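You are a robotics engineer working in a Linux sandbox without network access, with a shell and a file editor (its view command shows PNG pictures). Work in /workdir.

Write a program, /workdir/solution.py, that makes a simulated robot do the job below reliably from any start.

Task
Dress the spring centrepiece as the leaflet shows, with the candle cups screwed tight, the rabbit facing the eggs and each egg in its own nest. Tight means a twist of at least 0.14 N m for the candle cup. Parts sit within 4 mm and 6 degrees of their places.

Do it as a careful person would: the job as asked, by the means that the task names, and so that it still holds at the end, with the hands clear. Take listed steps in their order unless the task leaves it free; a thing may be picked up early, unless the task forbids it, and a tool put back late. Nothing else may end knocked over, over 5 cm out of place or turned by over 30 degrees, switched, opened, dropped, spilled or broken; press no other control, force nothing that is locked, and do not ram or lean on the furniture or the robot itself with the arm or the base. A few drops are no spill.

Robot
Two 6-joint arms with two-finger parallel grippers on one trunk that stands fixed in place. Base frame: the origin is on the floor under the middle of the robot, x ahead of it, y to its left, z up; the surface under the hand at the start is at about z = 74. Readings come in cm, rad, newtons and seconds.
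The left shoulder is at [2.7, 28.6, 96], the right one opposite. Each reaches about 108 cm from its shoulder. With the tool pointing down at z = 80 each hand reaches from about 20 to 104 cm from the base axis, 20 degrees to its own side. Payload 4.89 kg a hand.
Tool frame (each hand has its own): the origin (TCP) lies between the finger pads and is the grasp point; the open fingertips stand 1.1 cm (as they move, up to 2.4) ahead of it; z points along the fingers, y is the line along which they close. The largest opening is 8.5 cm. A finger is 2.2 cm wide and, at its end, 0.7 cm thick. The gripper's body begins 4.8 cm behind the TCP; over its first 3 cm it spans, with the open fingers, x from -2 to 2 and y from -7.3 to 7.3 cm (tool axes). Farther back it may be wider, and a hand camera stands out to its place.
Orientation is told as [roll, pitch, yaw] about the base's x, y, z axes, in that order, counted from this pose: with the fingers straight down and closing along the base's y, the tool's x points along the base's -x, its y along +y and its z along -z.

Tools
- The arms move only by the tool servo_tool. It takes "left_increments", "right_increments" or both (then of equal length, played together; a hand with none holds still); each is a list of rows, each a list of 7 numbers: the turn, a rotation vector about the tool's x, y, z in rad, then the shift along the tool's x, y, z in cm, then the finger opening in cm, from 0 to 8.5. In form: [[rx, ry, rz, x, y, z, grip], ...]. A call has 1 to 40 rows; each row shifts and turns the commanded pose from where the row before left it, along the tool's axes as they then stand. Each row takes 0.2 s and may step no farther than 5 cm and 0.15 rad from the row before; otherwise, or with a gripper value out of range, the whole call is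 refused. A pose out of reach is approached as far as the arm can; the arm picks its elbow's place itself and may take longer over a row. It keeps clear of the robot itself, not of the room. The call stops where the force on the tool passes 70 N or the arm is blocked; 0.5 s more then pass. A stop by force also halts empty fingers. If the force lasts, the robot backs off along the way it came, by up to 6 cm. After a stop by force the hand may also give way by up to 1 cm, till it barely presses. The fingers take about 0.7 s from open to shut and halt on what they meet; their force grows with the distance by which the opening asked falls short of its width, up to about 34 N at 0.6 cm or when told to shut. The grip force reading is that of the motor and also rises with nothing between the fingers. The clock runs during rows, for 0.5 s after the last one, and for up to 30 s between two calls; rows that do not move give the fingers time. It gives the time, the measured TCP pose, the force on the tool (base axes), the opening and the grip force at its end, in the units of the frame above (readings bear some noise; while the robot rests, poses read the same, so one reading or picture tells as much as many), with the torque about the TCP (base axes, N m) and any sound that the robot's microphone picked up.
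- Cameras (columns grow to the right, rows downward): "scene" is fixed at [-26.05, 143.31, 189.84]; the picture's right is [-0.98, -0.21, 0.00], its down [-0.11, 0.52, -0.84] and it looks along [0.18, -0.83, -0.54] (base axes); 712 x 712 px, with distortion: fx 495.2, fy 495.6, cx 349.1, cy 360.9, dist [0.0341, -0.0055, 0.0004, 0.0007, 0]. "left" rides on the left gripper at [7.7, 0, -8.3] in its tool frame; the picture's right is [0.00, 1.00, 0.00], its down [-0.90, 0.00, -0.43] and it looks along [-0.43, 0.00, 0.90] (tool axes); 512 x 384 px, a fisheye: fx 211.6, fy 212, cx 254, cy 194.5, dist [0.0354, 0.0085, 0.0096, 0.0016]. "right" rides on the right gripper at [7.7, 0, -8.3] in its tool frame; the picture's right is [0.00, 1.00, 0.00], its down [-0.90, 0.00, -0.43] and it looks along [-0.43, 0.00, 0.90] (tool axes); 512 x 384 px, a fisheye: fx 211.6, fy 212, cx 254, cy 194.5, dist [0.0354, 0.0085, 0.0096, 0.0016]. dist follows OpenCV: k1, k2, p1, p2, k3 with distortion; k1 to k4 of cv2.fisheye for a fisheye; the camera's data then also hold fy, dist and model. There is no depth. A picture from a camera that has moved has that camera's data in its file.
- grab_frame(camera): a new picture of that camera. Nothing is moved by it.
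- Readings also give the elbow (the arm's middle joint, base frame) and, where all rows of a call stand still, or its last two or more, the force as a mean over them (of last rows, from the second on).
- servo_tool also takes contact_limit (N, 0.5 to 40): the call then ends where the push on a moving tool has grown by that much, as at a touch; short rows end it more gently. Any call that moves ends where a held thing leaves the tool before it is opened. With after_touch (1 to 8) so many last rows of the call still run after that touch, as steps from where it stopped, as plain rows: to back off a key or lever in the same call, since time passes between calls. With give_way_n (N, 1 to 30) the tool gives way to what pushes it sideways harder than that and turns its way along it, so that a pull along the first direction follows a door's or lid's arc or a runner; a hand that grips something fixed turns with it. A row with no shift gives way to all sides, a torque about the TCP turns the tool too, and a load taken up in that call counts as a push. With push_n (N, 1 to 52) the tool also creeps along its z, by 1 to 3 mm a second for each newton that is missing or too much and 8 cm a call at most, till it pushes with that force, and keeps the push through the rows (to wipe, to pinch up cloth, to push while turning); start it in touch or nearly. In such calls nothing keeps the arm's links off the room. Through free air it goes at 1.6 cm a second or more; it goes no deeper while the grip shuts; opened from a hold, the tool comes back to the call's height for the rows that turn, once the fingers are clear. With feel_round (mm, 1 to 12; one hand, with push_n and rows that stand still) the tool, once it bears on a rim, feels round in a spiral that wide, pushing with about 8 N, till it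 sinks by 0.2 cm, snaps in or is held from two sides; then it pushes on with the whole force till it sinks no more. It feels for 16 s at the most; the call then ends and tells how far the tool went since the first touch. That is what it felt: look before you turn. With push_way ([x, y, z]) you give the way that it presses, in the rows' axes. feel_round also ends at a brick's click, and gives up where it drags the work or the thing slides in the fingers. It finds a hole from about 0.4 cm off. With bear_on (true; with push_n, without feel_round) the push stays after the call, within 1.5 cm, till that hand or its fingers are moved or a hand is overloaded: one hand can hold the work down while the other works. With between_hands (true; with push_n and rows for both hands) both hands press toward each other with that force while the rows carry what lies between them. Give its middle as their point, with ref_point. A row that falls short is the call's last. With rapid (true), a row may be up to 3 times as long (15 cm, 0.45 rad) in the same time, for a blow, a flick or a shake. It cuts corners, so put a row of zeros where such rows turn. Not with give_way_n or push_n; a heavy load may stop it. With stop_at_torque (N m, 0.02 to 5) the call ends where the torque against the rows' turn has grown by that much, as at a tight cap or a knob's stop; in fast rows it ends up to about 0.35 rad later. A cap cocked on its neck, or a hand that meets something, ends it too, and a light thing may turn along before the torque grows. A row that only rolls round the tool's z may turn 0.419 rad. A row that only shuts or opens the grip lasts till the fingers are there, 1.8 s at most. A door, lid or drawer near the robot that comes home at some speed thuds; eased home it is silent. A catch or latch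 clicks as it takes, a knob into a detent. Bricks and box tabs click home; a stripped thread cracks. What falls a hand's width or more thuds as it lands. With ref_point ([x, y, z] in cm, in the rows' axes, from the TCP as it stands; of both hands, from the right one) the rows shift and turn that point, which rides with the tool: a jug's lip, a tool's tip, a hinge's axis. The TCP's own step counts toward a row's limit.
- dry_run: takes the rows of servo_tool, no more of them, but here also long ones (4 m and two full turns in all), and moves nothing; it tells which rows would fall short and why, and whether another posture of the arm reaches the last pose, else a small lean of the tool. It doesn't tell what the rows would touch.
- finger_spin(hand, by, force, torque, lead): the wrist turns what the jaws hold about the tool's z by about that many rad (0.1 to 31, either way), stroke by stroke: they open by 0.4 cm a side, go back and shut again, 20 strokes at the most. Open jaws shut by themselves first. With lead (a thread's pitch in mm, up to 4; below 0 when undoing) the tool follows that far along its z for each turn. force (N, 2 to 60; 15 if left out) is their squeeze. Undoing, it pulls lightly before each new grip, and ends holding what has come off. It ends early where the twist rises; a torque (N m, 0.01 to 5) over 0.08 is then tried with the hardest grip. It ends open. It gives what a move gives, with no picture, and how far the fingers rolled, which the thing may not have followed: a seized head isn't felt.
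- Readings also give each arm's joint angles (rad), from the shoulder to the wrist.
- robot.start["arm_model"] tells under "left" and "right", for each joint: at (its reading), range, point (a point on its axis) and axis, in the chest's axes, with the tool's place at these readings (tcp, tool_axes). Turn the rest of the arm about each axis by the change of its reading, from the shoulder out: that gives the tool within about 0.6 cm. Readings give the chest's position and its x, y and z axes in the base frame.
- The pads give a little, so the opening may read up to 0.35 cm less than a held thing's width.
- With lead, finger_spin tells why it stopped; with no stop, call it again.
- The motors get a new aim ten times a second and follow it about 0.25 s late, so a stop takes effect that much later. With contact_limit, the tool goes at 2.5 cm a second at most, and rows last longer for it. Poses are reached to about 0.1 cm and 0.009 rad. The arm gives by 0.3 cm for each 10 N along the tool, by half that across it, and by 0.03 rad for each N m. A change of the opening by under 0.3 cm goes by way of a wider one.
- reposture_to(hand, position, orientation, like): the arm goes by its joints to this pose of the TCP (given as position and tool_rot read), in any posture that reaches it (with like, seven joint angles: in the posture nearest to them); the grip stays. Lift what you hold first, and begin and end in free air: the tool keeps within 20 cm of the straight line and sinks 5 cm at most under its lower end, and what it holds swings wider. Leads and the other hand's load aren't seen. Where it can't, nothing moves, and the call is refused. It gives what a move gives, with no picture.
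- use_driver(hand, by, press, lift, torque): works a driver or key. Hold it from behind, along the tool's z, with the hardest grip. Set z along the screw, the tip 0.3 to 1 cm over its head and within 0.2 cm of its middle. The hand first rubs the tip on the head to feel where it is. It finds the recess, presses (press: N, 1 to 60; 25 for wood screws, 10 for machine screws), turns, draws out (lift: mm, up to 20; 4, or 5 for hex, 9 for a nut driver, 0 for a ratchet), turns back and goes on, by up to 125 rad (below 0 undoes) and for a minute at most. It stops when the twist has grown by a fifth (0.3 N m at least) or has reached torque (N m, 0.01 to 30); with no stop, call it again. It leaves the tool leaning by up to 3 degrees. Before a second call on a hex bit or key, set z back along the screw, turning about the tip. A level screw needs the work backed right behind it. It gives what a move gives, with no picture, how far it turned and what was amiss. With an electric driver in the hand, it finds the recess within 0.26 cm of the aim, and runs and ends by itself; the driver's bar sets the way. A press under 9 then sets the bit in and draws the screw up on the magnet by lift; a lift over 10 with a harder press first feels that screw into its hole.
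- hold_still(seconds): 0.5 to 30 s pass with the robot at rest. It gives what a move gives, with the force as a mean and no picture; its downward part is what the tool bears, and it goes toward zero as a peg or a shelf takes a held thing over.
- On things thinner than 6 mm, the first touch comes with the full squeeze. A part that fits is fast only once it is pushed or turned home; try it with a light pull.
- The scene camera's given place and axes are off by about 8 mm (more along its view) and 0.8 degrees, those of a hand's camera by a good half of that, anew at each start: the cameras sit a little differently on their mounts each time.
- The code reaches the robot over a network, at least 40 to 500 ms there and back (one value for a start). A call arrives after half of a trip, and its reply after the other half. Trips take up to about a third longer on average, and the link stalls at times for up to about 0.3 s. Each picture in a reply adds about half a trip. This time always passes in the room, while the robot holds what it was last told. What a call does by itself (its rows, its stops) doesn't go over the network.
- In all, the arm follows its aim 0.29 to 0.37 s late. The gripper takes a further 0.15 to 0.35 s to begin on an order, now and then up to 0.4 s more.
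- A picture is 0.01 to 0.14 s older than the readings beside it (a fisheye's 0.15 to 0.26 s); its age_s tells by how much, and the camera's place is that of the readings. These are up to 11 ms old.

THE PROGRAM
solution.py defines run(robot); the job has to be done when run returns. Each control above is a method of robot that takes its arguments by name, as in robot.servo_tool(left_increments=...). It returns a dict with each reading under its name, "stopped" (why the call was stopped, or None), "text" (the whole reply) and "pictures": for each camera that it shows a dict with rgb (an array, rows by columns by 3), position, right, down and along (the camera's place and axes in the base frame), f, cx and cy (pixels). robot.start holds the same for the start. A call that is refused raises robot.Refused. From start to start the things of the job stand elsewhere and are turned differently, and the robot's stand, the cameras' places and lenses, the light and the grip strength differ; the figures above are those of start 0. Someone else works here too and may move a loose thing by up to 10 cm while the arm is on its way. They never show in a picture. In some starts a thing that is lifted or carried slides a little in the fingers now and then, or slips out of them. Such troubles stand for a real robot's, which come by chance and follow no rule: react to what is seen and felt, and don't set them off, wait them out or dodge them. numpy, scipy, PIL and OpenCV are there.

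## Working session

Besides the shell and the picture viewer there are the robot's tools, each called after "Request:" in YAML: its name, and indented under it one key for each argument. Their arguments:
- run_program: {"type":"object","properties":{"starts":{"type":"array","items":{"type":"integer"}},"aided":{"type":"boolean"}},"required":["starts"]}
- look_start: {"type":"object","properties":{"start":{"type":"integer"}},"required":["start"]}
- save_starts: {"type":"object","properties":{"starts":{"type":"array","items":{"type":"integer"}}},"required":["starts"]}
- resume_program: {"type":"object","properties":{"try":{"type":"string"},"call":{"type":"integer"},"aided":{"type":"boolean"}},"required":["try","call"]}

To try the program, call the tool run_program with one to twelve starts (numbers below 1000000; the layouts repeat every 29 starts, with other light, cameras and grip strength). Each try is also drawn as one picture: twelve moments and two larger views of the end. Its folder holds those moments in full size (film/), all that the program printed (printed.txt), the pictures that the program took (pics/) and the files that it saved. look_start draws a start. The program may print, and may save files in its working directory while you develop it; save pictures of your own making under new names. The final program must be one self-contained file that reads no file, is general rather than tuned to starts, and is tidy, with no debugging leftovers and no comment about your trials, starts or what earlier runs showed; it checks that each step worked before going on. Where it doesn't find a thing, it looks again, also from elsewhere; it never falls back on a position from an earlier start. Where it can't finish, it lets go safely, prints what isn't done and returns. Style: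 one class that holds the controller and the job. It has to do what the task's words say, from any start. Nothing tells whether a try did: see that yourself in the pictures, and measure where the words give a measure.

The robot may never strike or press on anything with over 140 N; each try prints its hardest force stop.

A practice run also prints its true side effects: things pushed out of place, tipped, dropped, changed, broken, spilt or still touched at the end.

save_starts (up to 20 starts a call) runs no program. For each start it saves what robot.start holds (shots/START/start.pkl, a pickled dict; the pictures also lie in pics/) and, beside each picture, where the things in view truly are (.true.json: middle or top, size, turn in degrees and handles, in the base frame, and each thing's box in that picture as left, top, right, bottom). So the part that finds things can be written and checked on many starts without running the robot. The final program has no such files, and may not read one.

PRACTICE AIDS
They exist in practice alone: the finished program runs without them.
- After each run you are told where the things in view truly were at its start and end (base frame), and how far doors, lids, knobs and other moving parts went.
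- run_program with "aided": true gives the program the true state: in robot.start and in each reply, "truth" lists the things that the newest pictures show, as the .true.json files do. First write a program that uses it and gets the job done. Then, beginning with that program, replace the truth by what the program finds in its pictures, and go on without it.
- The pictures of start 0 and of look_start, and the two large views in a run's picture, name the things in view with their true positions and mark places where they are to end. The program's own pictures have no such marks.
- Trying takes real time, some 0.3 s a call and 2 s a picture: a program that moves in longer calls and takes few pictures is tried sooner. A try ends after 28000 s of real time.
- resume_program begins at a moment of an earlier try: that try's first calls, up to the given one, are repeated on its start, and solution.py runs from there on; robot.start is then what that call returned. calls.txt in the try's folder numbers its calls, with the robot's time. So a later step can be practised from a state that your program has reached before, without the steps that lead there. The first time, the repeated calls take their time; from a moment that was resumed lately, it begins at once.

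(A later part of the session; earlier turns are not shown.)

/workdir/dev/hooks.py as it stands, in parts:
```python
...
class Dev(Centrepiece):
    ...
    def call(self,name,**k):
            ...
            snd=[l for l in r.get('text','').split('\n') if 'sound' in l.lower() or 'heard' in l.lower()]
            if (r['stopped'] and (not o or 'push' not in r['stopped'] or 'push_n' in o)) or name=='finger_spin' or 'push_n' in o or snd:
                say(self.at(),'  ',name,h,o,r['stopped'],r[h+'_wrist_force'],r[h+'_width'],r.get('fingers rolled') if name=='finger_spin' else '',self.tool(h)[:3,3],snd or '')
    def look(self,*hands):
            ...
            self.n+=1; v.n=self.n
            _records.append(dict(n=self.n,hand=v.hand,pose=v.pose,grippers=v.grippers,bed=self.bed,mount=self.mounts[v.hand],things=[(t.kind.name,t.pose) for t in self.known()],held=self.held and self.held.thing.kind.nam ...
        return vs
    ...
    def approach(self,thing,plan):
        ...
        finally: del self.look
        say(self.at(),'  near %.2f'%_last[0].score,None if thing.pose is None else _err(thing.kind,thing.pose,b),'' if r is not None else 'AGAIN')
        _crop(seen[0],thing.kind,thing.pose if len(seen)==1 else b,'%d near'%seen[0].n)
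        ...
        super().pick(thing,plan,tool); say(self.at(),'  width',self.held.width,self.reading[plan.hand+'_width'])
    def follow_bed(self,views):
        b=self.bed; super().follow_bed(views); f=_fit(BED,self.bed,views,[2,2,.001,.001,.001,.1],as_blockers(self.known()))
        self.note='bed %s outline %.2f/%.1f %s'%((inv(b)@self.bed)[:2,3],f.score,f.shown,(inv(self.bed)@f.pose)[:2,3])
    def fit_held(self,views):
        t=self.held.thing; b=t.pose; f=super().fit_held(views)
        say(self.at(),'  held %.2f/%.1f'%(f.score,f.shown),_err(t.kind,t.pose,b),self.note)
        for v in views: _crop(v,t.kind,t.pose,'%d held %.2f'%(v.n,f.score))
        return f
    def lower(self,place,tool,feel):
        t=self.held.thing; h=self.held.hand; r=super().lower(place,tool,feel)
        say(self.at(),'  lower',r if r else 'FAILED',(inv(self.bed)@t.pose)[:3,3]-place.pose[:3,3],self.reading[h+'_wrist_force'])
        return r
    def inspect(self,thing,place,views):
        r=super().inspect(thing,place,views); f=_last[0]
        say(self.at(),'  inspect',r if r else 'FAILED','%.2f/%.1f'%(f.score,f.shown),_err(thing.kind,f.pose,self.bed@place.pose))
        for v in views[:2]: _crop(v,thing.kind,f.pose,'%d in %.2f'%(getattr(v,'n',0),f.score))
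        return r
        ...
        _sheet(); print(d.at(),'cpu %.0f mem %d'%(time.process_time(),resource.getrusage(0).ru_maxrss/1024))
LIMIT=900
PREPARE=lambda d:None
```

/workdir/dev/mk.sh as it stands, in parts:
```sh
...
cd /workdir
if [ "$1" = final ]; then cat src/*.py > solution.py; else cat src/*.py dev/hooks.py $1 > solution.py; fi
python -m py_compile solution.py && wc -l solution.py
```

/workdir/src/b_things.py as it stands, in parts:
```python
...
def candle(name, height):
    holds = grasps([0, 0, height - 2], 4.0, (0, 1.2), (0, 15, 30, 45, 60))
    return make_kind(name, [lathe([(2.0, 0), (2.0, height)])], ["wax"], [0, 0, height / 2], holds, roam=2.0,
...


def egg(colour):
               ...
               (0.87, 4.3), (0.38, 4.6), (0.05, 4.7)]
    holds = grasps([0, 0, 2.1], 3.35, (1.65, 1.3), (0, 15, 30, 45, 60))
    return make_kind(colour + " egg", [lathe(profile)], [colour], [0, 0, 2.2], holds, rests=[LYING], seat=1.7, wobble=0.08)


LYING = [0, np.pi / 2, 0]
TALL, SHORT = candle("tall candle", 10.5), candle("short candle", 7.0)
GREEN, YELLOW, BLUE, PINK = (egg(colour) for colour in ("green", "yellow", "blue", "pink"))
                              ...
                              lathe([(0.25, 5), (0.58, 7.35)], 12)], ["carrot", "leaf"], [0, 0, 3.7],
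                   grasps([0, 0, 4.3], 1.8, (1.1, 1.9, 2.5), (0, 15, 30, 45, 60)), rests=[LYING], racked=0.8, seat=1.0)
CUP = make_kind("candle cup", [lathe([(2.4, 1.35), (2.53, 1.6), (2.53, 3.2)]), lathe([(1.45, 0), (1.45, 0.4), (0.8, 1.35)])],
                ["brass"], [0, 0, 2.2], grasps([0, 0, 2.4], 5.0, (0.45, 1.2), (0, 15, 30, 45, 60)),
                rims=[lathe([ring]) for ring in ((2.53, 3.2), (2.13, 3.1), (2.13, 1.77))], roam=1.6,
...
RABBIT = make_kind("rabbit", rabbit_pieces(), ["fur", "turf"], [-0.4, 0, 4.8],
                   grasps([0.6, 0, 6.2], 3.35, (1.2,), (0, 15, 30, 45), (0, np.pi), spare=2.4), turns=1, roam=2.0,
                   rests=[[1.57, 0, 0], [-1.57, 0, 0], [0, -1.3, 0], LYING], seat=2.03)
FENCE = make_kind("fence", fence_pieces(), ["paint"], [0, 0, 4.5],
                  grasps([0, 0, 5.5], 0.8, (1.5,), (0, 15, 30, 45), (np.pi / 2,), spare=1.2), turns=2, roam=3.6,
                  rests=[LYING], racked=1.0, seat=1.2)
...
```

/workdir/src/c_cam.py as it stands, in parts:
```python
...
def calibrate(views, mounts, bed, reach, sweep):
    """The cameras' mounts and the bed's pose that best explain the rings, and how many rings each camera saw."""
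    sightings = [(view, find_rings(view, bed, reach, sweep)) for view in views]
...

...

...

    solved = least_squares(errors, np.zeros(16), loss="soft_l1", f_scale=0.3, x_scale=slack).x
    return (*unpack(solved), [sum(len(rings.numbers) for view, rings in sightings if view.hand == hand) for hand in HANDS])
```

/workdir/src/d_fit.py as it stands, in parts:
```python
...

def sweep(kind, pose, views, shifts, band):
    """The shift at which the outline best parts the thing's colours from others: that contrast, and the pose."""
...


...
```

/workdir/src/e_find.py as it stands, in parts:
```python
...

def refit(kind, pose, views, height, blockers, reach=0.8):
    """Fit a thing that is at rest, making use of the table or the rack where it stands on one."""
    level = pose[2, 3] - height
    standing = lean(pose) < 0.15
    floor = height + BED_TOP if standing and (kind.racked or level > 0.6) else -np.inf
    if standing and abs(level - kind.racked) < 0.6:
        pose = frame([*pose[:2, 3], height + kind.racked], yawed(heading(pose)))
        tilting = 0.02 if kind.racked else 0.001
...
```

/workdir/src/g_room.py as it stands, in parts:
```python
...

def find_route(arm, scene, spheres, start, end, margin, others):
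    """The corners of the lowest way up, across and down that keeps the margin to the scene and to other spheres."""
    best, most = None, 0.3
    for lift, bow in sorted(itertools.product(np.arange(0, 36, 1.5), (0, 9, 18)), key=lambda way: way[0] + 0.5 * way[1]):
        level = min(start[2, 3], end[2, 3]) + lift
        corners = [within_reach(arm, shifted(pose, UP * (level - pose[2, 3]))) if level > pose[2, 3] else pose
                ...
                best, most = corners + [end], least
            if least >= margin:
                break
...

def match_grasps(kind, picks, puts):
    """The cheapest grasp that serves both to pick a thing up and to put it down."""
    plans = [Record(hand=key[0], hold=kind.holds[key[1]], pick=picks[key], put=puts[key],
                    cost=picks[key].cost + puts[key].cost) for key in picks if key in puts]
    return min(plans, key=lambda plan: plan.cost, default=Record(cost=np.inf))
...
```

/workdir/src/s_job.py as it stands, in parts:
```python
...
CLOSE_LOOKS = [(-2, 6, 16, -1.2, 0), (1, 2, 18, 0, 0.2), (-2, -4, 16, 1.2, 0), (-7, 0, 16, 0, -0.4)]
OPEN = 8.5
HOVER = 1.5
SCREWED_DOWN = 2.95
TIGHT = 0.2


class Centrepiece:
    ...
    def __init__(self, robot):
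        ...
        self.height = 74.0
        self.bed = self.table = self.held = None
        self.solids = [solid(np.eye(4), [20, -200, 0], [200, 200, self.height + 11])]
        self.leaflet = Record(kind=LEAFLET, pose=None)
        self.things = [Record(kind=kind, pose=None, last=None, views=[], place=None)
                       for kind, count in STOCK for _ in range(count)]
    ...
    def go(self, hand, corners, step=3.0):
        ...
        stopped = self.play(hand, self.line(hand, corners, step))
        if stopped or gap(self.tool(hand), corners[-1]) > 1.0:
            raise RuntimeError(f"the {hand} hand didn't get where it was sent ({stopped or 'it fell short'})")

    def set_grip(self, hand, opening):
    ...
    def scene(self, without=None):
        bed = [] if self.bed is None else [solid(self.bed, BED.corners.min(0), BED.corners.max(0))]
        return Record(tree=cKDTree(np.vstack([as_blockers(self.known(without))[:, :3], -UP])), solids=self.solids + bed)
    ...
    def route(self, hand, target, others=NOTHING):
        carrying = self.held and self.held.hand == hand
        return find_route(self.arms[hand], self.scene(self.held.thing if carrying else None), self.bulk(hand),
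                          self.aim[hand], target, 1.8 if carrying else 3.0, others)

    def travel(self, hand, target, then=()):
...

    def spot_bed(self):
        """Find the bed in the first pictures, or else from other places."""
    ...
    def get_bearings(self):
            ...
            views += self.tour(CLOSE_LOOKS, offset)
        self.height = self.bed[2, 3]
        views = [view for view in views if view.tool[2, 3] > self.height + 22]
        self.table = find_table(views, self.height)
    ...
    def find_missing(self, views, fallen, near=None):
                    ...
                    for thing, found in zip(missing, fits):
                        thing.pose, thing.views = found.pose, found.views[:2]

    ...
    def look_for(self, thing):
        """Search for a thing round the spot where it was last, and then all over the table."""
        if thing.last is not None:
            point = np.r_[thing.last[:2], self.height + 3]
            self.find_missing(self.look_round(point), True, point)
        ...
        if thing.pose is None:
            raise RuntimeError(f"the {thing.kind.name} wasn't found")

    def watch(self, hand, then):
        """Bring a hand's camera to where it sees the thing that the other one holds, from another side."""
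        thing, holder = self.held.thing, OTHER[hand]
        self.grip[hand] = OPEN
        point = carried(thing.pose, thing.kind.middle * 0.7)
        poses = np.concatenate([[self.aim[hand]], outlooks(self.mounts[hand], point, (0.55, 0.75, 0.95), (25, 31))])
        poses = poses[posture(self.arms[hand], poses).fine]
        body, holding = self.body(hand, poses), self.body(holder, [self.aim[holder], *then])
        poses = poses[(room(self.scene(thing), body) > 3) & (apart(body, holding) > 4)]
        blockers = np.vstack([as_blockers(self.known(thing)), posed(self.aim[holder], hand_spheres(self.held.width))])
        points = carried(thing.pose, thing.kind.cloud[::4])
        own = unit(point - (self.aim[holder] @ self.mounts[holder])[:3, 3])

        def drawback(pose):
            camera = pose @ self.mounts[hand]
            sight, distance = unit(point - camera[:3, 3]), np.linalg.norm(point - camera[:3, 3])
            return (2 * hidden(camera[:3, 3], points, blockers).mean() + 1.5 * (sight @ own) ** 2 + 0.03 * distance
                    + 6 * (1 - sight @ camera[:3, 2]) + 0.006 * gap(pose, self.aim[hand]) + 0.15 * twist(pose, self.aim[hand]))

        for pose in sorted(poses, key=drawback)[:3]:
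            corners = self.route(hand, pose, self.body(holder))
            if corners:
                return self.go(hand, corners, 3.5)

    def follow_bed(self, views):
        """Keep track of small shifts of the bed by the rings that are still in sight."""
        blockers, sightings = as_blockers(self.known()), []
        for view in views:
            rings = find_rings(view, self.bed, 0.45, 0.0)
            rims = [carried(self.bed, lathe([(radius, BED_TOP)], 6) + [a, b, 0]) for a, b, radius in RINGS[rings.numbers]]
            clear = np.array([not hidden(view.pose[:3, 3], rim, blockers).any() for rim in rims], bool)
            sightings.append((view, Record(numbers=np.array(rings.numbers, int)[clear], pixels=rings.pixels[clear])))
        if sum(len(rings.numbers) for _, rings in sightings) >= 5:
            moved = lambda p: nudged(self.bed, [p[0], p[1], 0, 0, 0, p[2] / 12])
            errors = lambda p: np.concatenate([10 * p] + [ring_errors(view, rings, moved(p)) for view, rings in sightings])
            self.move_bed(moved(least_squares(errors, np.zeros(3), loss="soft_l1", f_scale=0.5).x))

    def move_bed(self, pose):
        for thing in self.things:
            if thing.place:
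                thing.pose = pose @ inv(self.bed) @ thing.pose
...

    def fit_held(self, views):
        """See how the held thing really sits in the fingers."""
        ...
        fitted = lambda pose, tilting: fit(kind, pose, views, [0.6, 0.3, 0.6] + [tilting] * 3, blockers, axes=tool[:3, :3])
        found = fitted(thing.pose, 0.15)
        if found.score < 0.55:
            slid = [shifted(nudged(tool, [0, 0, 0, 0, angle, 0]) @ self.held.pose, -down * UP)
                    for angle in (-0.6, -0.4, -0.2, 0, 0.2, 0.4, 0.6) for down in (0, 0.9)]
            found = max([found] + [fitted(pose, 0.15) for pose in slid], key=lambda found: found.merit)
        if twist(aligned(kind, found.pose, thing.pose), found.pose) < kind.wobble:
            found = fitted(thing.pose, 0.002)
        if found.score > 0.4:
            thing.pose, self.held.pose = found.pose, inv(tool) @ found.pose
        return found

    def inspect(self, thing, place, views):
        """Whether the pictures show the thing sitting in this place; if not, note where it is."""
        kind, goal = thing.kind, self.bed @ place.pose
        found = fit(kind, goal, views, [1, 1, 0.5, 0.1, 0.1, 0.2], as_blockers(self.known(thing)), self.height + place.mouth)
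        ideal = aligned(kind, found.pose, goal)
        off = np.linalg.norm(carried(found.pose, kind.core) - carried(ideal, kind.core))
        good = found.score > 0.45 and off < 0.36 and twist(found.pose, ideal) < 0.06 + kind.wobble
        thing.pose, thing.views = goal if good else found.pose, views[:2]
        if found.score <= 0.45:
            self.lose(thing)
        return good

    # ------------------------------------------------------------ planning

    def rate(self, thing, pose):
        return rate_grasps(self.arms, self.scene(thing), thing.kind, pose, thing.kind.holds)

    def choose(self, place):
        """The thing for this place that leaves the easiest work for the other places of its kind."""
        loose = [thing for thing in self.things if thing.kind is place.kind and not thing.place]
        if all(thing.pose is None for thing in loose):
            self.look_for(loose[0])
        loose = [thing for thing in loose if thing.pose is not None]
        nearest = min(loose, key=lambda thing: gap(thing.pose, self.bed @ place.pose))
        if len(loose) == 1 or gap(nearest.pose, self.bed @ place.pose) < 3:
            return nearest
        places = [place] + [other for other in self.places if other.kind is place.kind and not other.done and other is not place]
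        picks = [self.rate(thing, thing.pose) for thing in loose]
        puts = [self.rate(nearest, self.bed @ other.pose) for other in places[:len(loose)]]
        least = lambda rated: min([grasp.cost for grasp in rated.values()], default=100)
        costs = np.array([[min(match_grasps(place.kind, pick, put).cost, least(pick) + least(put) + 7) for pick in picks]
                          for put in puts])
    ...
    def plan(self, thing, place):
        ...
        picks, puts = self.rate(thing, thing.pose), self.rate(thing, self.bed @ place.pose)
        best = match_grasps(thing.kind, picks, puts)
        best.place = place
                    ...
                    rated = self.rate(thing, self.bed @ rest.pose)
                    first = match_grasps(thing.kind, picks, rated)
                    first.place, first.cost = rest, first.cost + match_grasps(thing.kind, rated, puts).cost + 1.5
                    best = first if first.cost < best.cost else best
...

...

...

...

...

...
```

```bash
cd /workdir && python - <<'E'
def sub(p,*pairs):
    s=open(p).read()
    for a,b in pairs:
        assert s.count(a)==1,(p,s.count(a),a)
        s=s.replace(a,b)
    open(p,'w').write(s)
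def between(p,start,end,new):
    s=open(p).read(); i=s.index(start); j=s.index(end,i+1); open(p,'w').write(s[:i]+new+s[j:])
open('dev/ed.py','w').write('''def sub(p,*pairs):
    s=open(p).read()
    for a,b in pairs:
        assert s.count(a)==1,(p,s.count(a),a)
        s=s.replace(a,b)
    open(p,'w').write(s)
def span(p,start,end,new):
    s=open(p).read(); assert s.count(start)==1,start; i=s.index(start); j=s.index(end,i+1); open(p,'w').write(s[:i]+new+s[j:])
''')
J='src/s_job.py'
sub('src/b_things.py',("grasps([0, 0, 5.5], 0.8, (1.5,), (0, 15, 30, 45)","grasps([0, 0, 5.5], 0.8, (0.5, 1.5), (0, 15, 30, 45)"))
sub('src/c_cam.py',
("""    return (*unpack(solved), [sum(len(rings.numbers) for view, rings in sightings if view.hand == hand) for hand in HANDS])
""","""    fitting = np.linalg.norm(errors(solved)[16:].reshape(-1, 2), axis=1) < 1.0
    hands = np.array([view.hand for view, rings in sightings for _ in rings.numbers], str)
    return (*unpack(solved), [fitting[hands == hand].sum() for hand in HANDS])
"""),("and how many rings each camera saw.","and how many fit in each camera."))
sub('src/d_fit.py',("def sweep(kind,",'''def insight(kind, pose, eye, blockers):
    """What a picture from the eye would tell about the place of a thing's foot and its turn, as an information matrix."""
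    points, normals = outline(kind, pose, eye, 0.5)
    rows = np.c_[normals, np.cross(points - pose[:3, 3], normals)][~hidden(eye, points, blockers)]
    return rows.T @ rows / (0.01 + (np.linalg.norm(eye - pose[:3, 3]) / 250) ** 2)


def is_absent(kind, pose, views, blockers, floor):
    """Whether the pictures plainly show a thing's spot without the thing."""
    found = draw_to_edges(kind, pose, views, [0.5, 0.5, 0.2, 0.03, 0.03, 0.1], blockers, floor, (0.6, 0.3, 0.2), np.eye(3))
    return found.shown > 0.45 and found.score < 0.3


def sweep(kind,'''))
sub('src/g_room.py',("def find_route(arm, scene, spheres, start, end, margin, others):","def find_route(arm, scene, spheres, start, end, lowest, others):"),
("that keeps the margin to the scene and to other spheres.","that keeps well clear of the scene and of other spheres."),
("level = min(start[2, 3], end[2, 3]) + lift","level = max(min(start[2, 3], end[2, 3]), lowest) + lift"),
("if least >= margin:","if least >= 3.0:"),
("plans = [Record(hand=key[0], hold=kind.holds[key[1]], pick=picks[key], put=puts[key],\n                    cost=picks[key].cost + puts[key].cost) for key in picks if key in puts]",
 "plans = [Record(hand=key[0], number=key[1], pick=picks[key], put=puts[key], cost=picks[key].cost + puts[key].cost)\n             for key in picks if key in puts]"),
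("def match_grasps(kind, picks, puts):","def match_grasps(picks, puts):"))
sub(J,("OPEN = 8.5\nHOVER = 1.5\n","LAST_LOOKS = [(-2, 14, 24, -1.0, 0), (-6, 8, 24, 0, -0.2), (-2, -2, 24, 1.0, 0)]\nOPEN = 8.5\nHOVER = 2.6\n"),
("        self.bed = self.table = self.held = None\n","        self.bed = self.table = self.held = None\n        self.bed_lost = False\n"),
("last=None, views=[], place=None)","last=None, views=[], place=None, fresh=False, misses=[])"),
("""        if stopped or gap(self.tool(hand), corners[-1]) > 1.0:
""","""        if stopped or gap(self.tool(hand), corners[-1]) > 1.0:
            self.call("hold_still", seconds=1.0)
"""),
("[solid(self.bed, BED.corners.min(0), BED.corners.max(0))]","[solid(self.bed, [-10.3, -18.3, 0], [10.3, 18.3, BED_TOP])]"),
("""        carrying = self.held and self.held.hand == hand
        return find_route(self.arms[hand], self.scene(self.held.thing if carrying else None), self.bulk(hand),
                          self.aim[hand], target, 1.8 if carrying else 3.0, others)
""","""        \"\"\"A load is carried low; an empty hand stays above anything that may have been put in its way.\"\"\"
        load = self.held.thing if self.held and self.held.hand == hand else None
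        return find_route(self.arms[hand], self.scene(load), self.bulk(hand), self.aim[hand], target,
                          self.height + (0 if load else 14.5), others)
"""))
between(J,"    def spot_bed(self):","        self.height = self.bed[2, 3]\n",'''    def spot_bed(self, views):
        """The bed's pose from these pictures, or else from other places."""
        for x, y, hand in itertools.product((55, 68), (12, -5), HANDS):
            sightings = [rings for rings in (find_bed(view, self.height) for view in views) if rings]
            if sightings:
                return max(sightings, key=lambda rings: len(rings.numbers)).bed
            self.travel(hand, pointing([x, SIDE[hand] * y, self.height + 31]))
            views = self.look(hand)
        raise RuntimeError("the bed wasn't found")

    def calibrate_cameras(self):
        """Calibrate both cameras on the bed's rings; gives the pictures that were taken for it."""
        grippers = {hand: (self.tool(hand), OPEN) for hand in HANDS}
        views = [make_view(self.robot.start["pictures"][hand], hand, self.mounts[hand], grippers) for hand in HANDS]
        for offset in (0.0, 2.0, -2.0):
            self.bed = self.spot_bed(views)
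            self.leaflet.pose = frame(self.bed[:3, 3] + [12, 0, 0])
            views, mounts, bed = self.tour(WIDE_LOOKS + CLOSE_LOOKS, offset), self.mounts, self.bed
            for reach, turning in ((2.1, 0.036), (0.45, 0.0)):
                mounts, bed, counts = calibrate(views, mounts, bed, reach, turning)
                views = [make_view(view.picture, view.hand, mounts[view.hand], view.grippers) for view in views]
            if min(counts) >= 30:
                self.mounts, self.bed = mounts, bed
                return views
            views = self.look_round(self.bed[:3, 3])
        raise RuntimeError("the cameras don't show the bed's rings well enough")

    def get_bearings(self):
        """Find the bed, the table, the leaflet and all that lies about."""
        views = self.calibrate_cameras()
''')
sub(J,("thing.pose, thing.views = found.pose, found.views[:2]","thing.pose, thing.views, thing.fresh = found.pose, found.views[:2], True"),
("""            raise RuntimeError(f"the {thing.kind.name} wasn't found")""","""            raise LookupError(f"the {thing.kind.name} wasn't found")"""),
("""            raise RuntimeError(f"no grasp takes""","""            raise LookupError(f"no grasp takes"""))
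between(J,"    def watch(self, hand, then):","    def move_bed(",'''    def watch(self, hand, then):
        """Bring a hand's camera to where it best shows how the other one holds its thing."""
        thing, holder = self.held.thing, OTHER[hand]
        self.grip[hand] = OPEN
        point = carried(thing.pose, thing.kind.middle * 0.7)
        poses = np.concatenate([[self.aim[hand]], outlooks(self.mounts[hand], point, (0.55, 0.75, 0.95), (25, 31, 40))])
        poses = poses[posture(self.arms[hand], poses).fine]
        body, holding = self.body(hand, poses), self.body(holder, [self.aim[holder], *then])
        poses = poses[(room(self.scene(thing), body) > 3) & (apart(body, holding) > 4)]
        blockers = np.vstack([as_blockers(self.known(thing)),
                              arm_spheres(self.arms[holder], self.aim[holder], hand_spheres(self.held.width))])
        own = np.diag([2.0] * 3 + [40.0] * 3) + insight(
            thing.kind, thing.pose, (self.aim[holder] @ self.mounts[holder])[:3, 3], blockers)

        def drawback(pose):
            camera, fingers = pose @ self.mounts[hand], posed(pose, hand_spheres(OPEN))
            doubt = np.diag(inv(own + insight(thing.kind, thing.pose, camera[:3, 3], np.vstack([blockers, fingers]))))
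            return (12 * np.sqrt(doubt @ [1, 1, 1, 4, 4, 0]) + 8 * (1 - unit(point - camera[:3, 3]) @ camera[:3, 2])
                    + 0.004 * gap(pose, self.aim[hand]) + 0.1 * twist(pose, self.aim[hand]))

        for pose in sorted(poses, key=drawback)[:12]:
            corners = self.route(hand, pose, self.body(holder))
            if corners:
                return self.go(hand, corners, 3.5)

    def follow_bed(self, views):
        """Keep track of small shifts of the bed by the rings that are still in sight, and notice if it has gone."""
        blockers, sightings, expected = as_blockers(self.known()), [], 0
        rims = [carried(self.bed, lathe([(radius + 0.4, BED_TOP)], 6) + [a, b, 0]) for a, b, radius in RINGS]
        for view in views:
            clear = np.array([sees(view, rim).all() and not hidden(view.pose[:3, 3], rim, blockers).any() for rim in rims])
            rings = find_rings(view, self.bed, 0.45, 0.0)
            keep = clear[rings.numbers]
            sightings.append((view, Record(numbers=np.array(rings.numbers, int)[keep], pixels=rings.pixels[keep])))
            expected += clear.sum()
        count = sum(len(rings.numbers) for _, rings in sightings)
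        self.bed_lost = expected >= 10 and count < 0.25 * expected
        if count >= 4 and not self.bed_lost:
            moved = lambda p: nudged(self.bed, [p[0], p[1], 0, 0, 0, p[2] / 12])
            errors = lambda p: np.concatenate([10 * p] + [ring_errors(view, rings, moved(p)) for view, rings in sightings])
            self.move_bed(moved(least_squares(errors, np.zeros(3), loss="soft_l1", f_scale=0.5).x))

''')
between(J,"        found = fitted(thing.pose, 0.15)\n","    # ------------------------------------------------------------ planning",'''        found = fitted(thing.pose, 0.15)
        angles = (0,) if found.score > 0.6 else (0, -0.25, 0.25, -0.55, 0.55)
        slid = max((fitted(shifted(nudged(tool, [0, 0, 0, 0, angle, 0]) @ self.held.pose, -down * UP), 0.15)
                    for angle in angles for down in (0.3, 1.0, 1.8, 2.7)), key=lambda found: found.merit)
        if slid.merit > 1.25 * max(found.merit, 0) + 2:
            found = fitted(slid.pose, 0.15)
        upright = frame(found.pose[:3, 3], thing.pose[:3, :3])
        if twist(aligned(kind, found.pose, upright), found.pose) < kind.wobble:
            found = fitted(upright, 0.002)
        if found.score > 0.4:
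            thing.pose, self.held.pose = found.pose, inv(tool) @ found.pose
        return found

    def measure(self, thing, place, views):
        """Fit a thing in its place, and judge whether it sits there as it should."""
        kind, goal = thing.kind, self.bed @ place.pose
        found = fit(kind, goal, views, [1, 1, 0.5, 0.1, 0.1, 0.2], as_blockers(self.known(thing)), self.height + place.mouth)
        ideal = aligned(kind, found.pose, goal)
        off = np.linalg.norm(carried(found.pose, kind.core) - carried(ideal, kind.core))
        found.good = found.score > 0.45 and off < 0.36 and twist(found.pose, ideal) < 0.06 + kind.wobble
        return found

    def inspect(self, thing, place, views):
        """Whether a thing sits in its place, with a second look in doubt; if it doesn't, note where it is."""
        found = self.measure(thing, place, views)
        if not found.good:
            found = self.measure(thing, place, self.look_round(carried(self.bed @ place.pose, thing.kind.core)))
        if found.good:
            thing.pose, thing.views = self.bed @ place.pose, []
        elif found.score > 0.45:
            thing.pose, thing.views, thing.place, place.done = found.pose, found.views[:2], None, False
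        else:
            self.lose(thing)
        return found.good

    def check_neighbours(self, thing, views):
        """Whether the loose things round a thing are still where they were; any that has been moved is looked for."""
        near = [other for other in self.things if other is not thing and other.pose is not None
                and not other.place and not other.fresh and gap(other.pose, thing.pose) < 30]
        moved = [other for other in near if is_absent(other.kind, other.pose, views, as_blockers(self.known(other)),
                                                      floor_for(other.kind, other.pose, self.height))]
        for other in moved:
            self.lose(other)
        for other in moved:
            self.attempt(self.look_for, other)
        return not moved

''')
sub('src/e_find.py',("""    level = pose[2, 3] - height
    standing = lean(pose) < 0.15
    floor = height + BED_TOP if standing and (kind.racked or level > 0.6) else -np.inf
    if standing and abs(level - kind.racked) < 0.6:
""","""    floor = floor_for(kind, pose, height)
    if lean(pose) < 0.15 and abs(pose[2, 3] - height - kind.racked) < 0.6:
"""),("def refit(kind,",'''def floor_for(kind, pose, height):
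    """The height below which a thing is hidden, where it stands in a hole."""
    return height + BED_TOP if lean(pose) < 0.15 and (kind.racked or pose[2, 3] > height + 0.6) else -np.inf


def refit(kind,'''))
sub(J,("""        return rate_grasps(self.arms, self.scene(thing), thing.kind, pose, thing.kind.holds)
""","""        rated = rate_grasps(self.arms, self.scene(thing), thing.kind, pose, thing.kind.holds)
        for (_, number), grasp in rated.items():
            grasp.cost += thing.misses.count(number)
        return rated
"""),
("match_grasps(place.kind, pick, put)","match_grasps(pick, put)"),("match_grasps(thing.kind, picks, puts)","match_grasps(picks, puts)"),
("match_grasps(thing.kind, picks, rated)","match_grasps(picks, rated)"),("match_grasps(thing.kind, rated, puts)","match_grasps(rated, puts)"),
("""to its place")
        return best
""","""to its place")
        best.hold = thing.kind.holds[best.number]
        return best
"""),
("""        if found.score < 0.45 or np.linalg""","""        if not self.check_neighbours(thing, views):
            return None
        if found.score < 0.45 or np.linalg"""),
("        hold.cost += 2\n","        thing.misses.append(plan.number)\n"),
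("""                self.held = Record(hand=hand,""","""                for other in self.things:
                    other.fresh = False
                self.held = Record(hand=hand,"""),
("shifted(tool, -0.3 * UP)], 0.3)","shifted(tool, -0.7 * UP)], 0.3)"),
("""            self.fit_held(views)
            before""","""            if self.bed_lost and place is not self.held.origin:
                raise RuntimeError("the bed isn't where it was")
            self.fit_held(views)
            before"""),
("""            if gap(tool, before) > 0.8 or twist""","""            if gap(tool, before) > 0.8 or twist"""))
between(J,"    def set_down(self):","\n\ndef run(robot)",'''    def put_back(self):
        """Put the held thing back where it was, or else on a free spot."""
        for place in itertools.chain([self.held.origin], *self.resting_places(self.held.thing)):
            grasp = self.rate_held(place)
            if grasp:
                return self.put(place, grasp)

    def let_go(self):
        """Lower the held thing onto whatever is beneath it, and open the fingers."""
        thing, hand = self.held.thing, self.held.hand
        foot = carried(thing.pose, thing.kind.corners)[:, 2].min()
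        self.play(hand, self.line(hand, [shifted(self.aim[hand], UP * (self.height - foot))], 0.4), contact_limit=4)
        self.lose(thing)
        self.release(0.0)

    def spin(self, hand, by):
        """Turn what is between the fingers; tells how far they rolled and whether the twist reached TIGHT."""
        stopped = self.call("finger_spin", hand=hand, by=by, force=15, torque=TIGHT, lead=np.copysign(PITCH, by))
        return abs(self.reading["fingers rolled"]), "torque" in (stopped or "")

    def tighten(self, thing, place):
        """Screw a cup down on its stud; if it binds before the end of the thread, undo it and begin again."""
        upright = [hold for hold in CUP.holds if hold.tool[2, 2] < -0.999][:1]
        rated = rate_grasps(self.arms, self.scene(thing), CUP, self.bed @ place.pose, upright)
        if not rated:
            raise RuntimeError("no hand reaches the candle cup from straight above")
        (hand, _), grasp = min(rated.items(), key=lambda item: item[1].cost + 0.02 * gap(item[1].tool, self.aim[item[0][0]]))
        self.grip[hand] = 6.5
        self.travel(hand, backed(grasp.tool, 5), [nudged(grasp.tool, [0, 0, 0, 0, 0, k * np.pi / 4]) for k in range(8)])
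        self.play(hand, self.line(hand, [grasp.tool], 0.5), contact_limit=6)
        turned = 0.0
        for _ in range(4):
            rolled, tight = self.spin(hand, 24)
            turned += rolled
            if tight and turned > 0.6 * THREAD:
                place.pose = shifted(place.pose, UP * (SCREWED_DOWN - place.pose[2, 3]))
                thing.pose, thing.place, place.done = self.bed @ place.pose, place, True
            elif tight:
                self.spin(hand, -turned - 3)
                turned = 0.0
            if place.done or turned > 2.5 * THREAD:
                break
        self.set_grip(hand, 6.5)
        self.go(hand, [shifted(self.aim[hand], 7 * UP)], 1.2)
        if not place.done:
            raise RuntimeError("the candle cup didn't screw down tight")

    # ------------------------------------------------------------ the work

    def attempt(self, step, *arguments):
        """Do a step; if it goes wrong, say why and give the trouble."""
        try:
            step(*arguments)
        except (RuntimeError, LookupError, self.robot.Refused) as trouble:
            print(f"Trouble: {trouble}.")
            return trouble
        return None

    def fill(self, place):
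        """One attempt to bring the right thing a step nearer to its place."""
        if self.bed_lost:
            self.move_bed(self.spot_bed(self.look_round(self.bed[:3, 3])))
            self.bed_lost = False
        thing = self.choose(place)
        plan = self.plan(thing, place)
        tool = self.approach(thing, plan)
        if tool is None:
            return
        self.pick(thing, plan, tool)
        self.put(plan.place, plan.put)
        views = self.look(*HANDS)
        if plan.place is not place:
            found = refit(thing.kind, thing.pose, views, self.height, as_blockers(self.known(thing)), 1.6)
            thing.pose, thing.views = found.pose, views
        elif not self.inspect(thing, place, views):
            raise RuntimeError(f"the {thing.kind.name} doesn't sit right")
        elif thing.kind is CUP:
            self.tighten(thing, place)
        else:
            thing.place, place.done = place, True

    def dress(self):
        """Fill the open places in the leaflet's order; a candle waits for its cup."""
        for number, place in enumerate(self.places):
            patience = 10 * all(other.done for other in self.places[:number] if gap(other.pose, place.pose) < 2.5)
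            while patience > 0 and not place.done:
                patience -= 5 if isinstance(self.attempt(self.fill, place), LookupError) else 1
                for step in (self.put_back, self.let_go):
                    if self.held:
                        self.attempt(step)

    def review(self):
        """Look the work over, and open any place again whose thing no longer sits in it."""
        views = self.tour(LAST_LOOKS)
        for thing in self.things:
            if thing.place and thing.kind is not CUP:
                self.inspect(thing, thing.place, best_views(views, carried(thing.pose, thing.kind.core), 4))

    def run(self):
        if self.attempt(self.get_bearings) is None:
            for _ in range(3):
                self.dress()
                self.attempt(self.review)
                if all(place.done for place in self.places):
                    break
        for hand in HANDS:
            self.attempt(self.travel, hand, pointing([42, SIDE[hand] * 42, 108]))
        left = [place.kind.name for place in self.places if not place.done]
        print("Not done: " + ", ".join(left) + "." if left else "The centrepiece is dressed.")
''')
sub(J,("SCREWED_DOWN = 2.95\nTIGHT = 0.2\n","# The cups' thread: its pitch in mm, its length in rad, the height of a cup's foot at its end and the twist in N m.\nPITCH, THREAD, SCREWED_DOWN, TIGHT = 1.2, 18.5, 2.95, 0.2\n"))
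E
sed -n '/def fill/,/def dress/p' src/s_job.py | head -5; grep -n "fresh" src/s_job.py
```

```text
    def fill(self, place):
        """One attempt to bring the right thing a step nearer to its place."""
        if self.bed_lost:
            self.move_bed(self.spot_bed(self.look_round(self.bed[:3, 3])))
            self.bed_lost = False
32:        self.things = [Record(kind=kind, pose=None, last=None, views=[], place=None, fresh=False, misses=[])
218:                        thing.pose, thing.views, thing.fresh = found.pose, found.views[:2], True
344:                and not other.place and not other.fresh and gap(other.pose, thing.pose) < 30]
456:                    other.fresh = False
```

```bash
cd /workdir && python - <<'E'
exec(open('dev/ed.py').read()); J='src/s_job.py'
sub(J,("thing.pose, thing.views, thing.fresh = found.pose, found.views[:2], True","thing.pose, thing.views = found.pose, found.views[:2]"),
("        if thing.last is not None:\n","        thing.fresh = True\n        if thing.pose is None and thing.last is not None:\n"),
("self.spin(hand, -turned - 3)","self.spin(hand, -THREAD)"))
H='dev/hooks.py'
span(H,"    def follow_bed(self,views):","    def fit_held",'''    def follow_bed(self,views):
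        b=self.bed; super().follow_bed(views)
        self.note='bed %s %s'%((inv(b)@self.bed)[:2,3],'LOST' if self.bed_lost else '')
    def check_neighbours(self,thing,views):
        r=super().check_neighbours(thing,views)
        if not r: say(self.at(),'  NEIGHBOUR moved')
        return r
    def attempt(self,step,*a):
        r=super().attempt(step,*a)
        if r is not None: say(self.at(),'TROUBLE',step.__name__,repr(r))
        return r
    def review(self):
        say(self.at(),'REVIEW'); super().review()
    def lose(self,thing):
        say(self.at(),'  lose',thing.kind.name,thing.pose[:3,3]); super().lose(thing)
''')
span(H,"    def inspect(self,thing,place,views):","def run(robot)",'''    def measure(self,thing,place,views):
        f=super().measure(thing,place,views)
        say(self.at(),'  inspect',thing.kind.name,f.good if f.good else 'FAILED','%.2f/%.1f'%(f.score,f.shown),_err(thing.kind,f.pose,self.bed@place.pose))
        for v in views[:1 if thing.place and f.good else 2]: _crop(v,thing.kind,f.pose,'%d in %.2f'%(getattr(v,'n',0),f.score))
        return f
    def fill(self,place):
        if LIMIT and self.n>LIMIT: raise KeyboardInterrupt
        super().fill(place)
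''')
sub(H,("""            if (r['stopped'] and (not o or 'push' not in r['stopped'] or 'push_n' in o)) or""","""            if (r['stopped'] and not ('contact_limit' in o and o['contact_limit']==4 and 'as much as was asked' in r['stopped'])) or"""),
("""        say(self.at(),'  near %.2f'%_last[0].score,""","""        say(self.at(),'  near %.2f'%_last[0].score,"""),
("_records.append(dict(n=self.n,","_records.append(dict(n=self.n,aim=dict(self.aim),grip=dict(self.grip),table=self.table,"),
("LIMIT=900","LIMIT=1100"))
E
cat > dev/fake.py <<'E'
exec(open('/workdir/dev/lib.py').read()); exec(open('/workdir/src/s_job.py').read())
def offline(s):
    class Rb: Refused=ValueError; start=pickle.load(open(f'/workdir/shots/{s}/start.pkl','rb'))
    return Centrepiece(Rb)
def at_record(name,n):
    R=Run(name); s=int(name.split('start')[1])%29; c=offline(s); v=R.view(n); r=v.rec
    c.bed=r['bed']; c.height=c.bed[2,3]; c.table=r.get('table') or world(s)['table']
    c.mounts={h:[x for x in R.rec if x['hand']==h][-1]['mount'] for h in HANDS}
    for t in v.things:
        if t.kind is LEAFLET: c.leaflet.pose=t.pose
        else: [o for o in c.things if o.kind is t.kind and o.pose is None][0].pose=t.pose
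    first=[x for x in R.rec if x['n']>50][0]
    c.solids=furniture(c.table)+racks([Record(kind=KIND[k],pose=p) for k,p in first['things']],c.height)
    for h,(T,w) in r['grippers'].items(): c.aim[h]=T; c.grip[h]=w; c.reading[h+'_width']=w
    if r['held']:
        _,_,h,t=min((np.linalg.norm(carried(t.pose,t.kind.core)-T[:3,3]),id(t),h,t) for t in c.known() if t.kind.name==r['held'] for h,(T,w) in r['grippers'].items())
        c.held=Record(hand=h,thing=t,pose=inv(c.aim[h])@t.pose,width=r['grippers'][h][1],opening=r['grippers'][h][1]+1)
    return c
E
cat > dev/t_watch.py <<'E'
exec(open('/workdir/dev/fake.py').read())
for n in (61,125,143,190,209,279,302,325,402,455):
    c=at_record('015_start3',n); h=OTHER[c.held.hand]; out=[]
    c.go=lambda hand,corners,step: out.append(corners)
    T=c.aim[c.held.hand]; t0=time.time(); c.watch(h,[shifted(T,-3.3*UP),backed(shifted(T,-3.3*UP),7)])
    p=c.held.thing.pose[:3,3]
    if out:
        cam=(out[0][-1]@c.mounts[h])[:3,3]; print(n,c.held.thing.kind.name,'%.1fs'%(time.time()-t0),'dist %.0f'%np.linalg.norm(cam-p),'dir in tool',unit(cam-p)@T[:3,:3],'old',unit((c.aim[h]@c.mounts[h])[:3,3]-p)@T[:3,:3])
    else: print(n,'none')
E
python dev/t_watch.py; dev/mk.sh
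```

```text
61 candle cup 0.2s dist 32 dir in tool [-0.32  0.77 -0.55] old [-0.32  0.77 -0.55]
125 fence 0.2s dist 32 dir in tool [-0.65  0.49 -0.58] old [-0.81  0.11 -0.58]
143 fence 0.3s dist 32 dir in tool [-0.5   0.64 -0.59] old [-0.5   0.64 -0.59]
190 rabbit 0.9s dist 27 dir in tool [-0.64 -0.62 -0.46] old [-0.8  -0.25 -0.55]
209 carrot 0.3s dist 32 dir in tool [-0.3   0.76 -0.58] old [-0.3   0.76 -0.58]
279 boxwood ball 0.3s dist 27 dir in tool [-0.64  0.74 -0.2 ] old [-0.95  0.2  -0.25]
302 boxwood ball 0.1s dist 41 dir in tool [-0.19  0.76 -0.62] old [-0.16  0.83 -0.53]
325 boxwood ball 0.5s dist 26 dir in tool [-0.66  0.74 -0.09] old [-1.    0.07 -0.05]
402 yellow egg 0.2s dist 32 dir in tool [-0.32  0.77 -0.56] old [-0.31  0.77 -0.56]
455 short candle 0.2s dist 32 dir in tool [-0.32  0.76 -0.57] old [-0.32  0.76 -0.57]
1676 solution.py
```

```bash
cd /workdir && cat > dev/t_lie.py <<'E'
exec(open('/workdir/dev/fake.py').read())
rng=np.random.default_rng(0); tl=lambda T:np.degrees(np.arccos(min(1,-T[2,2])))
want=sys.argv[1:]
for n,pi in ((93,1),(190,5),(226,7),(279,10),(402,15),(455,18),(488,19)):
    c=at_record('015_start3',n); t=c.held.thing; c.held=None; K=t.kind
    if want and K.name.split()[-1] not in want: continue
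    for p in c.places[:pi]: p.done=True
    for ri,rest in enumerate(K.rests[:3]):
        res=[]
        for k in range(6):
            while True:
                onbed=k>=4
                xy=carried(c.bed,[rng.uniform(-8,8),rng.uniform(-15,15),0])[:2] if onbed else c.bed[:2,3]+[rng.uniform(-25,8),rng.uniform(-40,40)]
                axes=yawed(rng.uniform(0,6.28))@rest; P=frame([*xy,c.height+onbed*BED_TOP-(K.corners@axes[2]).min()],axes)
                cl=carried(P,K.cloud)+[0,0,.3]
                if cl[:,0].min()>c.table[0][0]+1 and room(c.scene(t),np.c_[cl,0*cl[:,0]][None])[0]>.15: break
            t.pose=P; t0=time.time()
            try: p=c.plan(t,c.places[pi]); res.append('%s%.0f(%.0f/%.0f)'%('R' if p.place is not c.places[pi] else '',p.cost,tl(p.pick.tool),tl(p.put.tool)))
            except LookupError: res.append('NONE')
        print(K.name,ri,res,'%.1fs'%(time.time()-t0),flush=True)
E
time python dev/t_lie.py
```

```text
candle cup 0 ['4(29/30)', '2(22/30)', '2(22/30)', '2(22/30)', '2(22/30)', '2(7/45)'] 0.3s
candle cup 1 ['5(30/60)', '3(45/45)', '29(41/60)', 'NONE', '4(45/45)', 'NONE'] 0.3s
candle cup 2 ['NONE', 'NONE', 'NONE', 'NONE', 'NONE', 'NONE'] 0.2s
rabbit 0 ['NONE', 'NONE', 'NONE', 'NONE', 'NONE', 'NONE'] 0.0s
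rabbit 1 ['NONE', 'NONE', 'NONE', 'NONE', 'NONE', 'NONE'] 0.0s
rabbit 2 ['3(44/30)', '3(29/45)', '3(29/45)', '3(29/45)', '15(44/30)', '3(29/45)'] 0.1s
carrot 0 ['NONE', '12(30/60)', 'NONE', '7(45/45)', '7(45/45)', '17(60/30)'] 3.6s
boxwood ball 0 ['R9(15/0)', '4(45/45)', '4(45/45)', '4(45/45)', 'R7(0/0)', '5(35/55)'] 0.4s
boxwood ball 1 ['2(24/20)', '3(43/0)', '2(24/20)', '2(24/20)', '2(24/20)', '2(27/20)'] 0.6s
boxwood ball 2 ['3(29/45)', '3(29/45)', '6(32/45)', '3(29/45)', '3(39/35)', '5(24/55)'] 0.4s
yellow egg 0 ['R24(61/30)', 'R7(45/45)', 'R6(30/60)', 'R6(45/45)', 'R29(45/45)', 'R17(33/60)'] 1.9s
short candle 0 ['6(45/45)', '6(45/45)', '6(45/45)', '6(45/45)', '6(60/45)', '9(64/60)'] 1.0s
tall candle 0 ['6(45/45)', '6(45/45)', '7(30/60)', '6(45/45)', '3(45/45)', '4(60/30)'] 0.4s
real	0m48.748s
user	0m49.003s
sys	0m0.196s
```

```bash
cd /workdir && python - <<'E'
exec(open('dev/ed.py').read()); B='src/b_things.py'
sub(B,("holds = grasps([0, 0, height - 2], 4.0, (0, 1.2), (0, 15, 30, 45, 60))","holds = grasps([0, 0, height - 2.5], 4.0, (0, 1.2), TILTS)"),
("(1.65, 1.3), (0, 15, 30, 45, 60))","(1.65, 1.3), TILTS)"),
("(1.1, 1.9, 2.5), (0, 15, 30, 45, 60)), rests=[LYING]","(1.1, 1.9, 2.5), TILTS + (90,)), rests=[[0, 1.42, 0]]"),
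("(0.45, 1.2), (0, 15, 30, 45, 60))","(0.45, 1.2), TILTS)"),
("LYING = [0, np.pi / 2, 0]\n","LYING, TILTS = [0, np.pi / 2, 0], (0, 15, 30, 45, 57, 70)\n"),
("""(0, np.pi), spare=2.4), turns=1, roam=2.0,
                   rests""","""(0, np.pi), spare=2.4)
                   + grasps([-0.7, 0, 4.3], 5.8, (1.4,), (30, 45, 60), (np.pi / 2, -np.pi / 2), spare=1.8, cost=2.0),
                   turns=1, roam=2.0, rests"""))
E
python dev/t_lie.py rabbit carrot egg; dev/mk.sh; free -m
```

```text
rabbit 0 ['R10(45/45)', 'R11(30/60)', 'R11(30/60)', 'R10(45/45)', 'R10(45/45)', 'R10(45/45)'] 0.7s
rabbit 1 ['R10(30/60)', 'R10(45/45)', 'NONE', 'NONE', 'R10(45/45)', 'R10(30/60)'] 0.7s
rabbit 2 ['3(44/30)', '3(29/45)', '3(29/45)', '3(29/45)', '3(44/30)', 'NONE'] 0.0s
carrot 0 ['7(28/57)', '6(36/45)', 'R15(31/9)', '6(36/45)', '26(28/57)', '8(28/57)'] 2.2s
yellow egg 0 ['R6(33/57)', 'R8(25/70)', 'R6(45/45)', 'R6(45/45)', 'R6(45/45)', 'R22(25/70)'] 2.1s
1677 solution.py
               total        used        free      shared  buff/cache   available
Mem:            3987         347        3563          13         296        3639
Swap:              0           0           0
```

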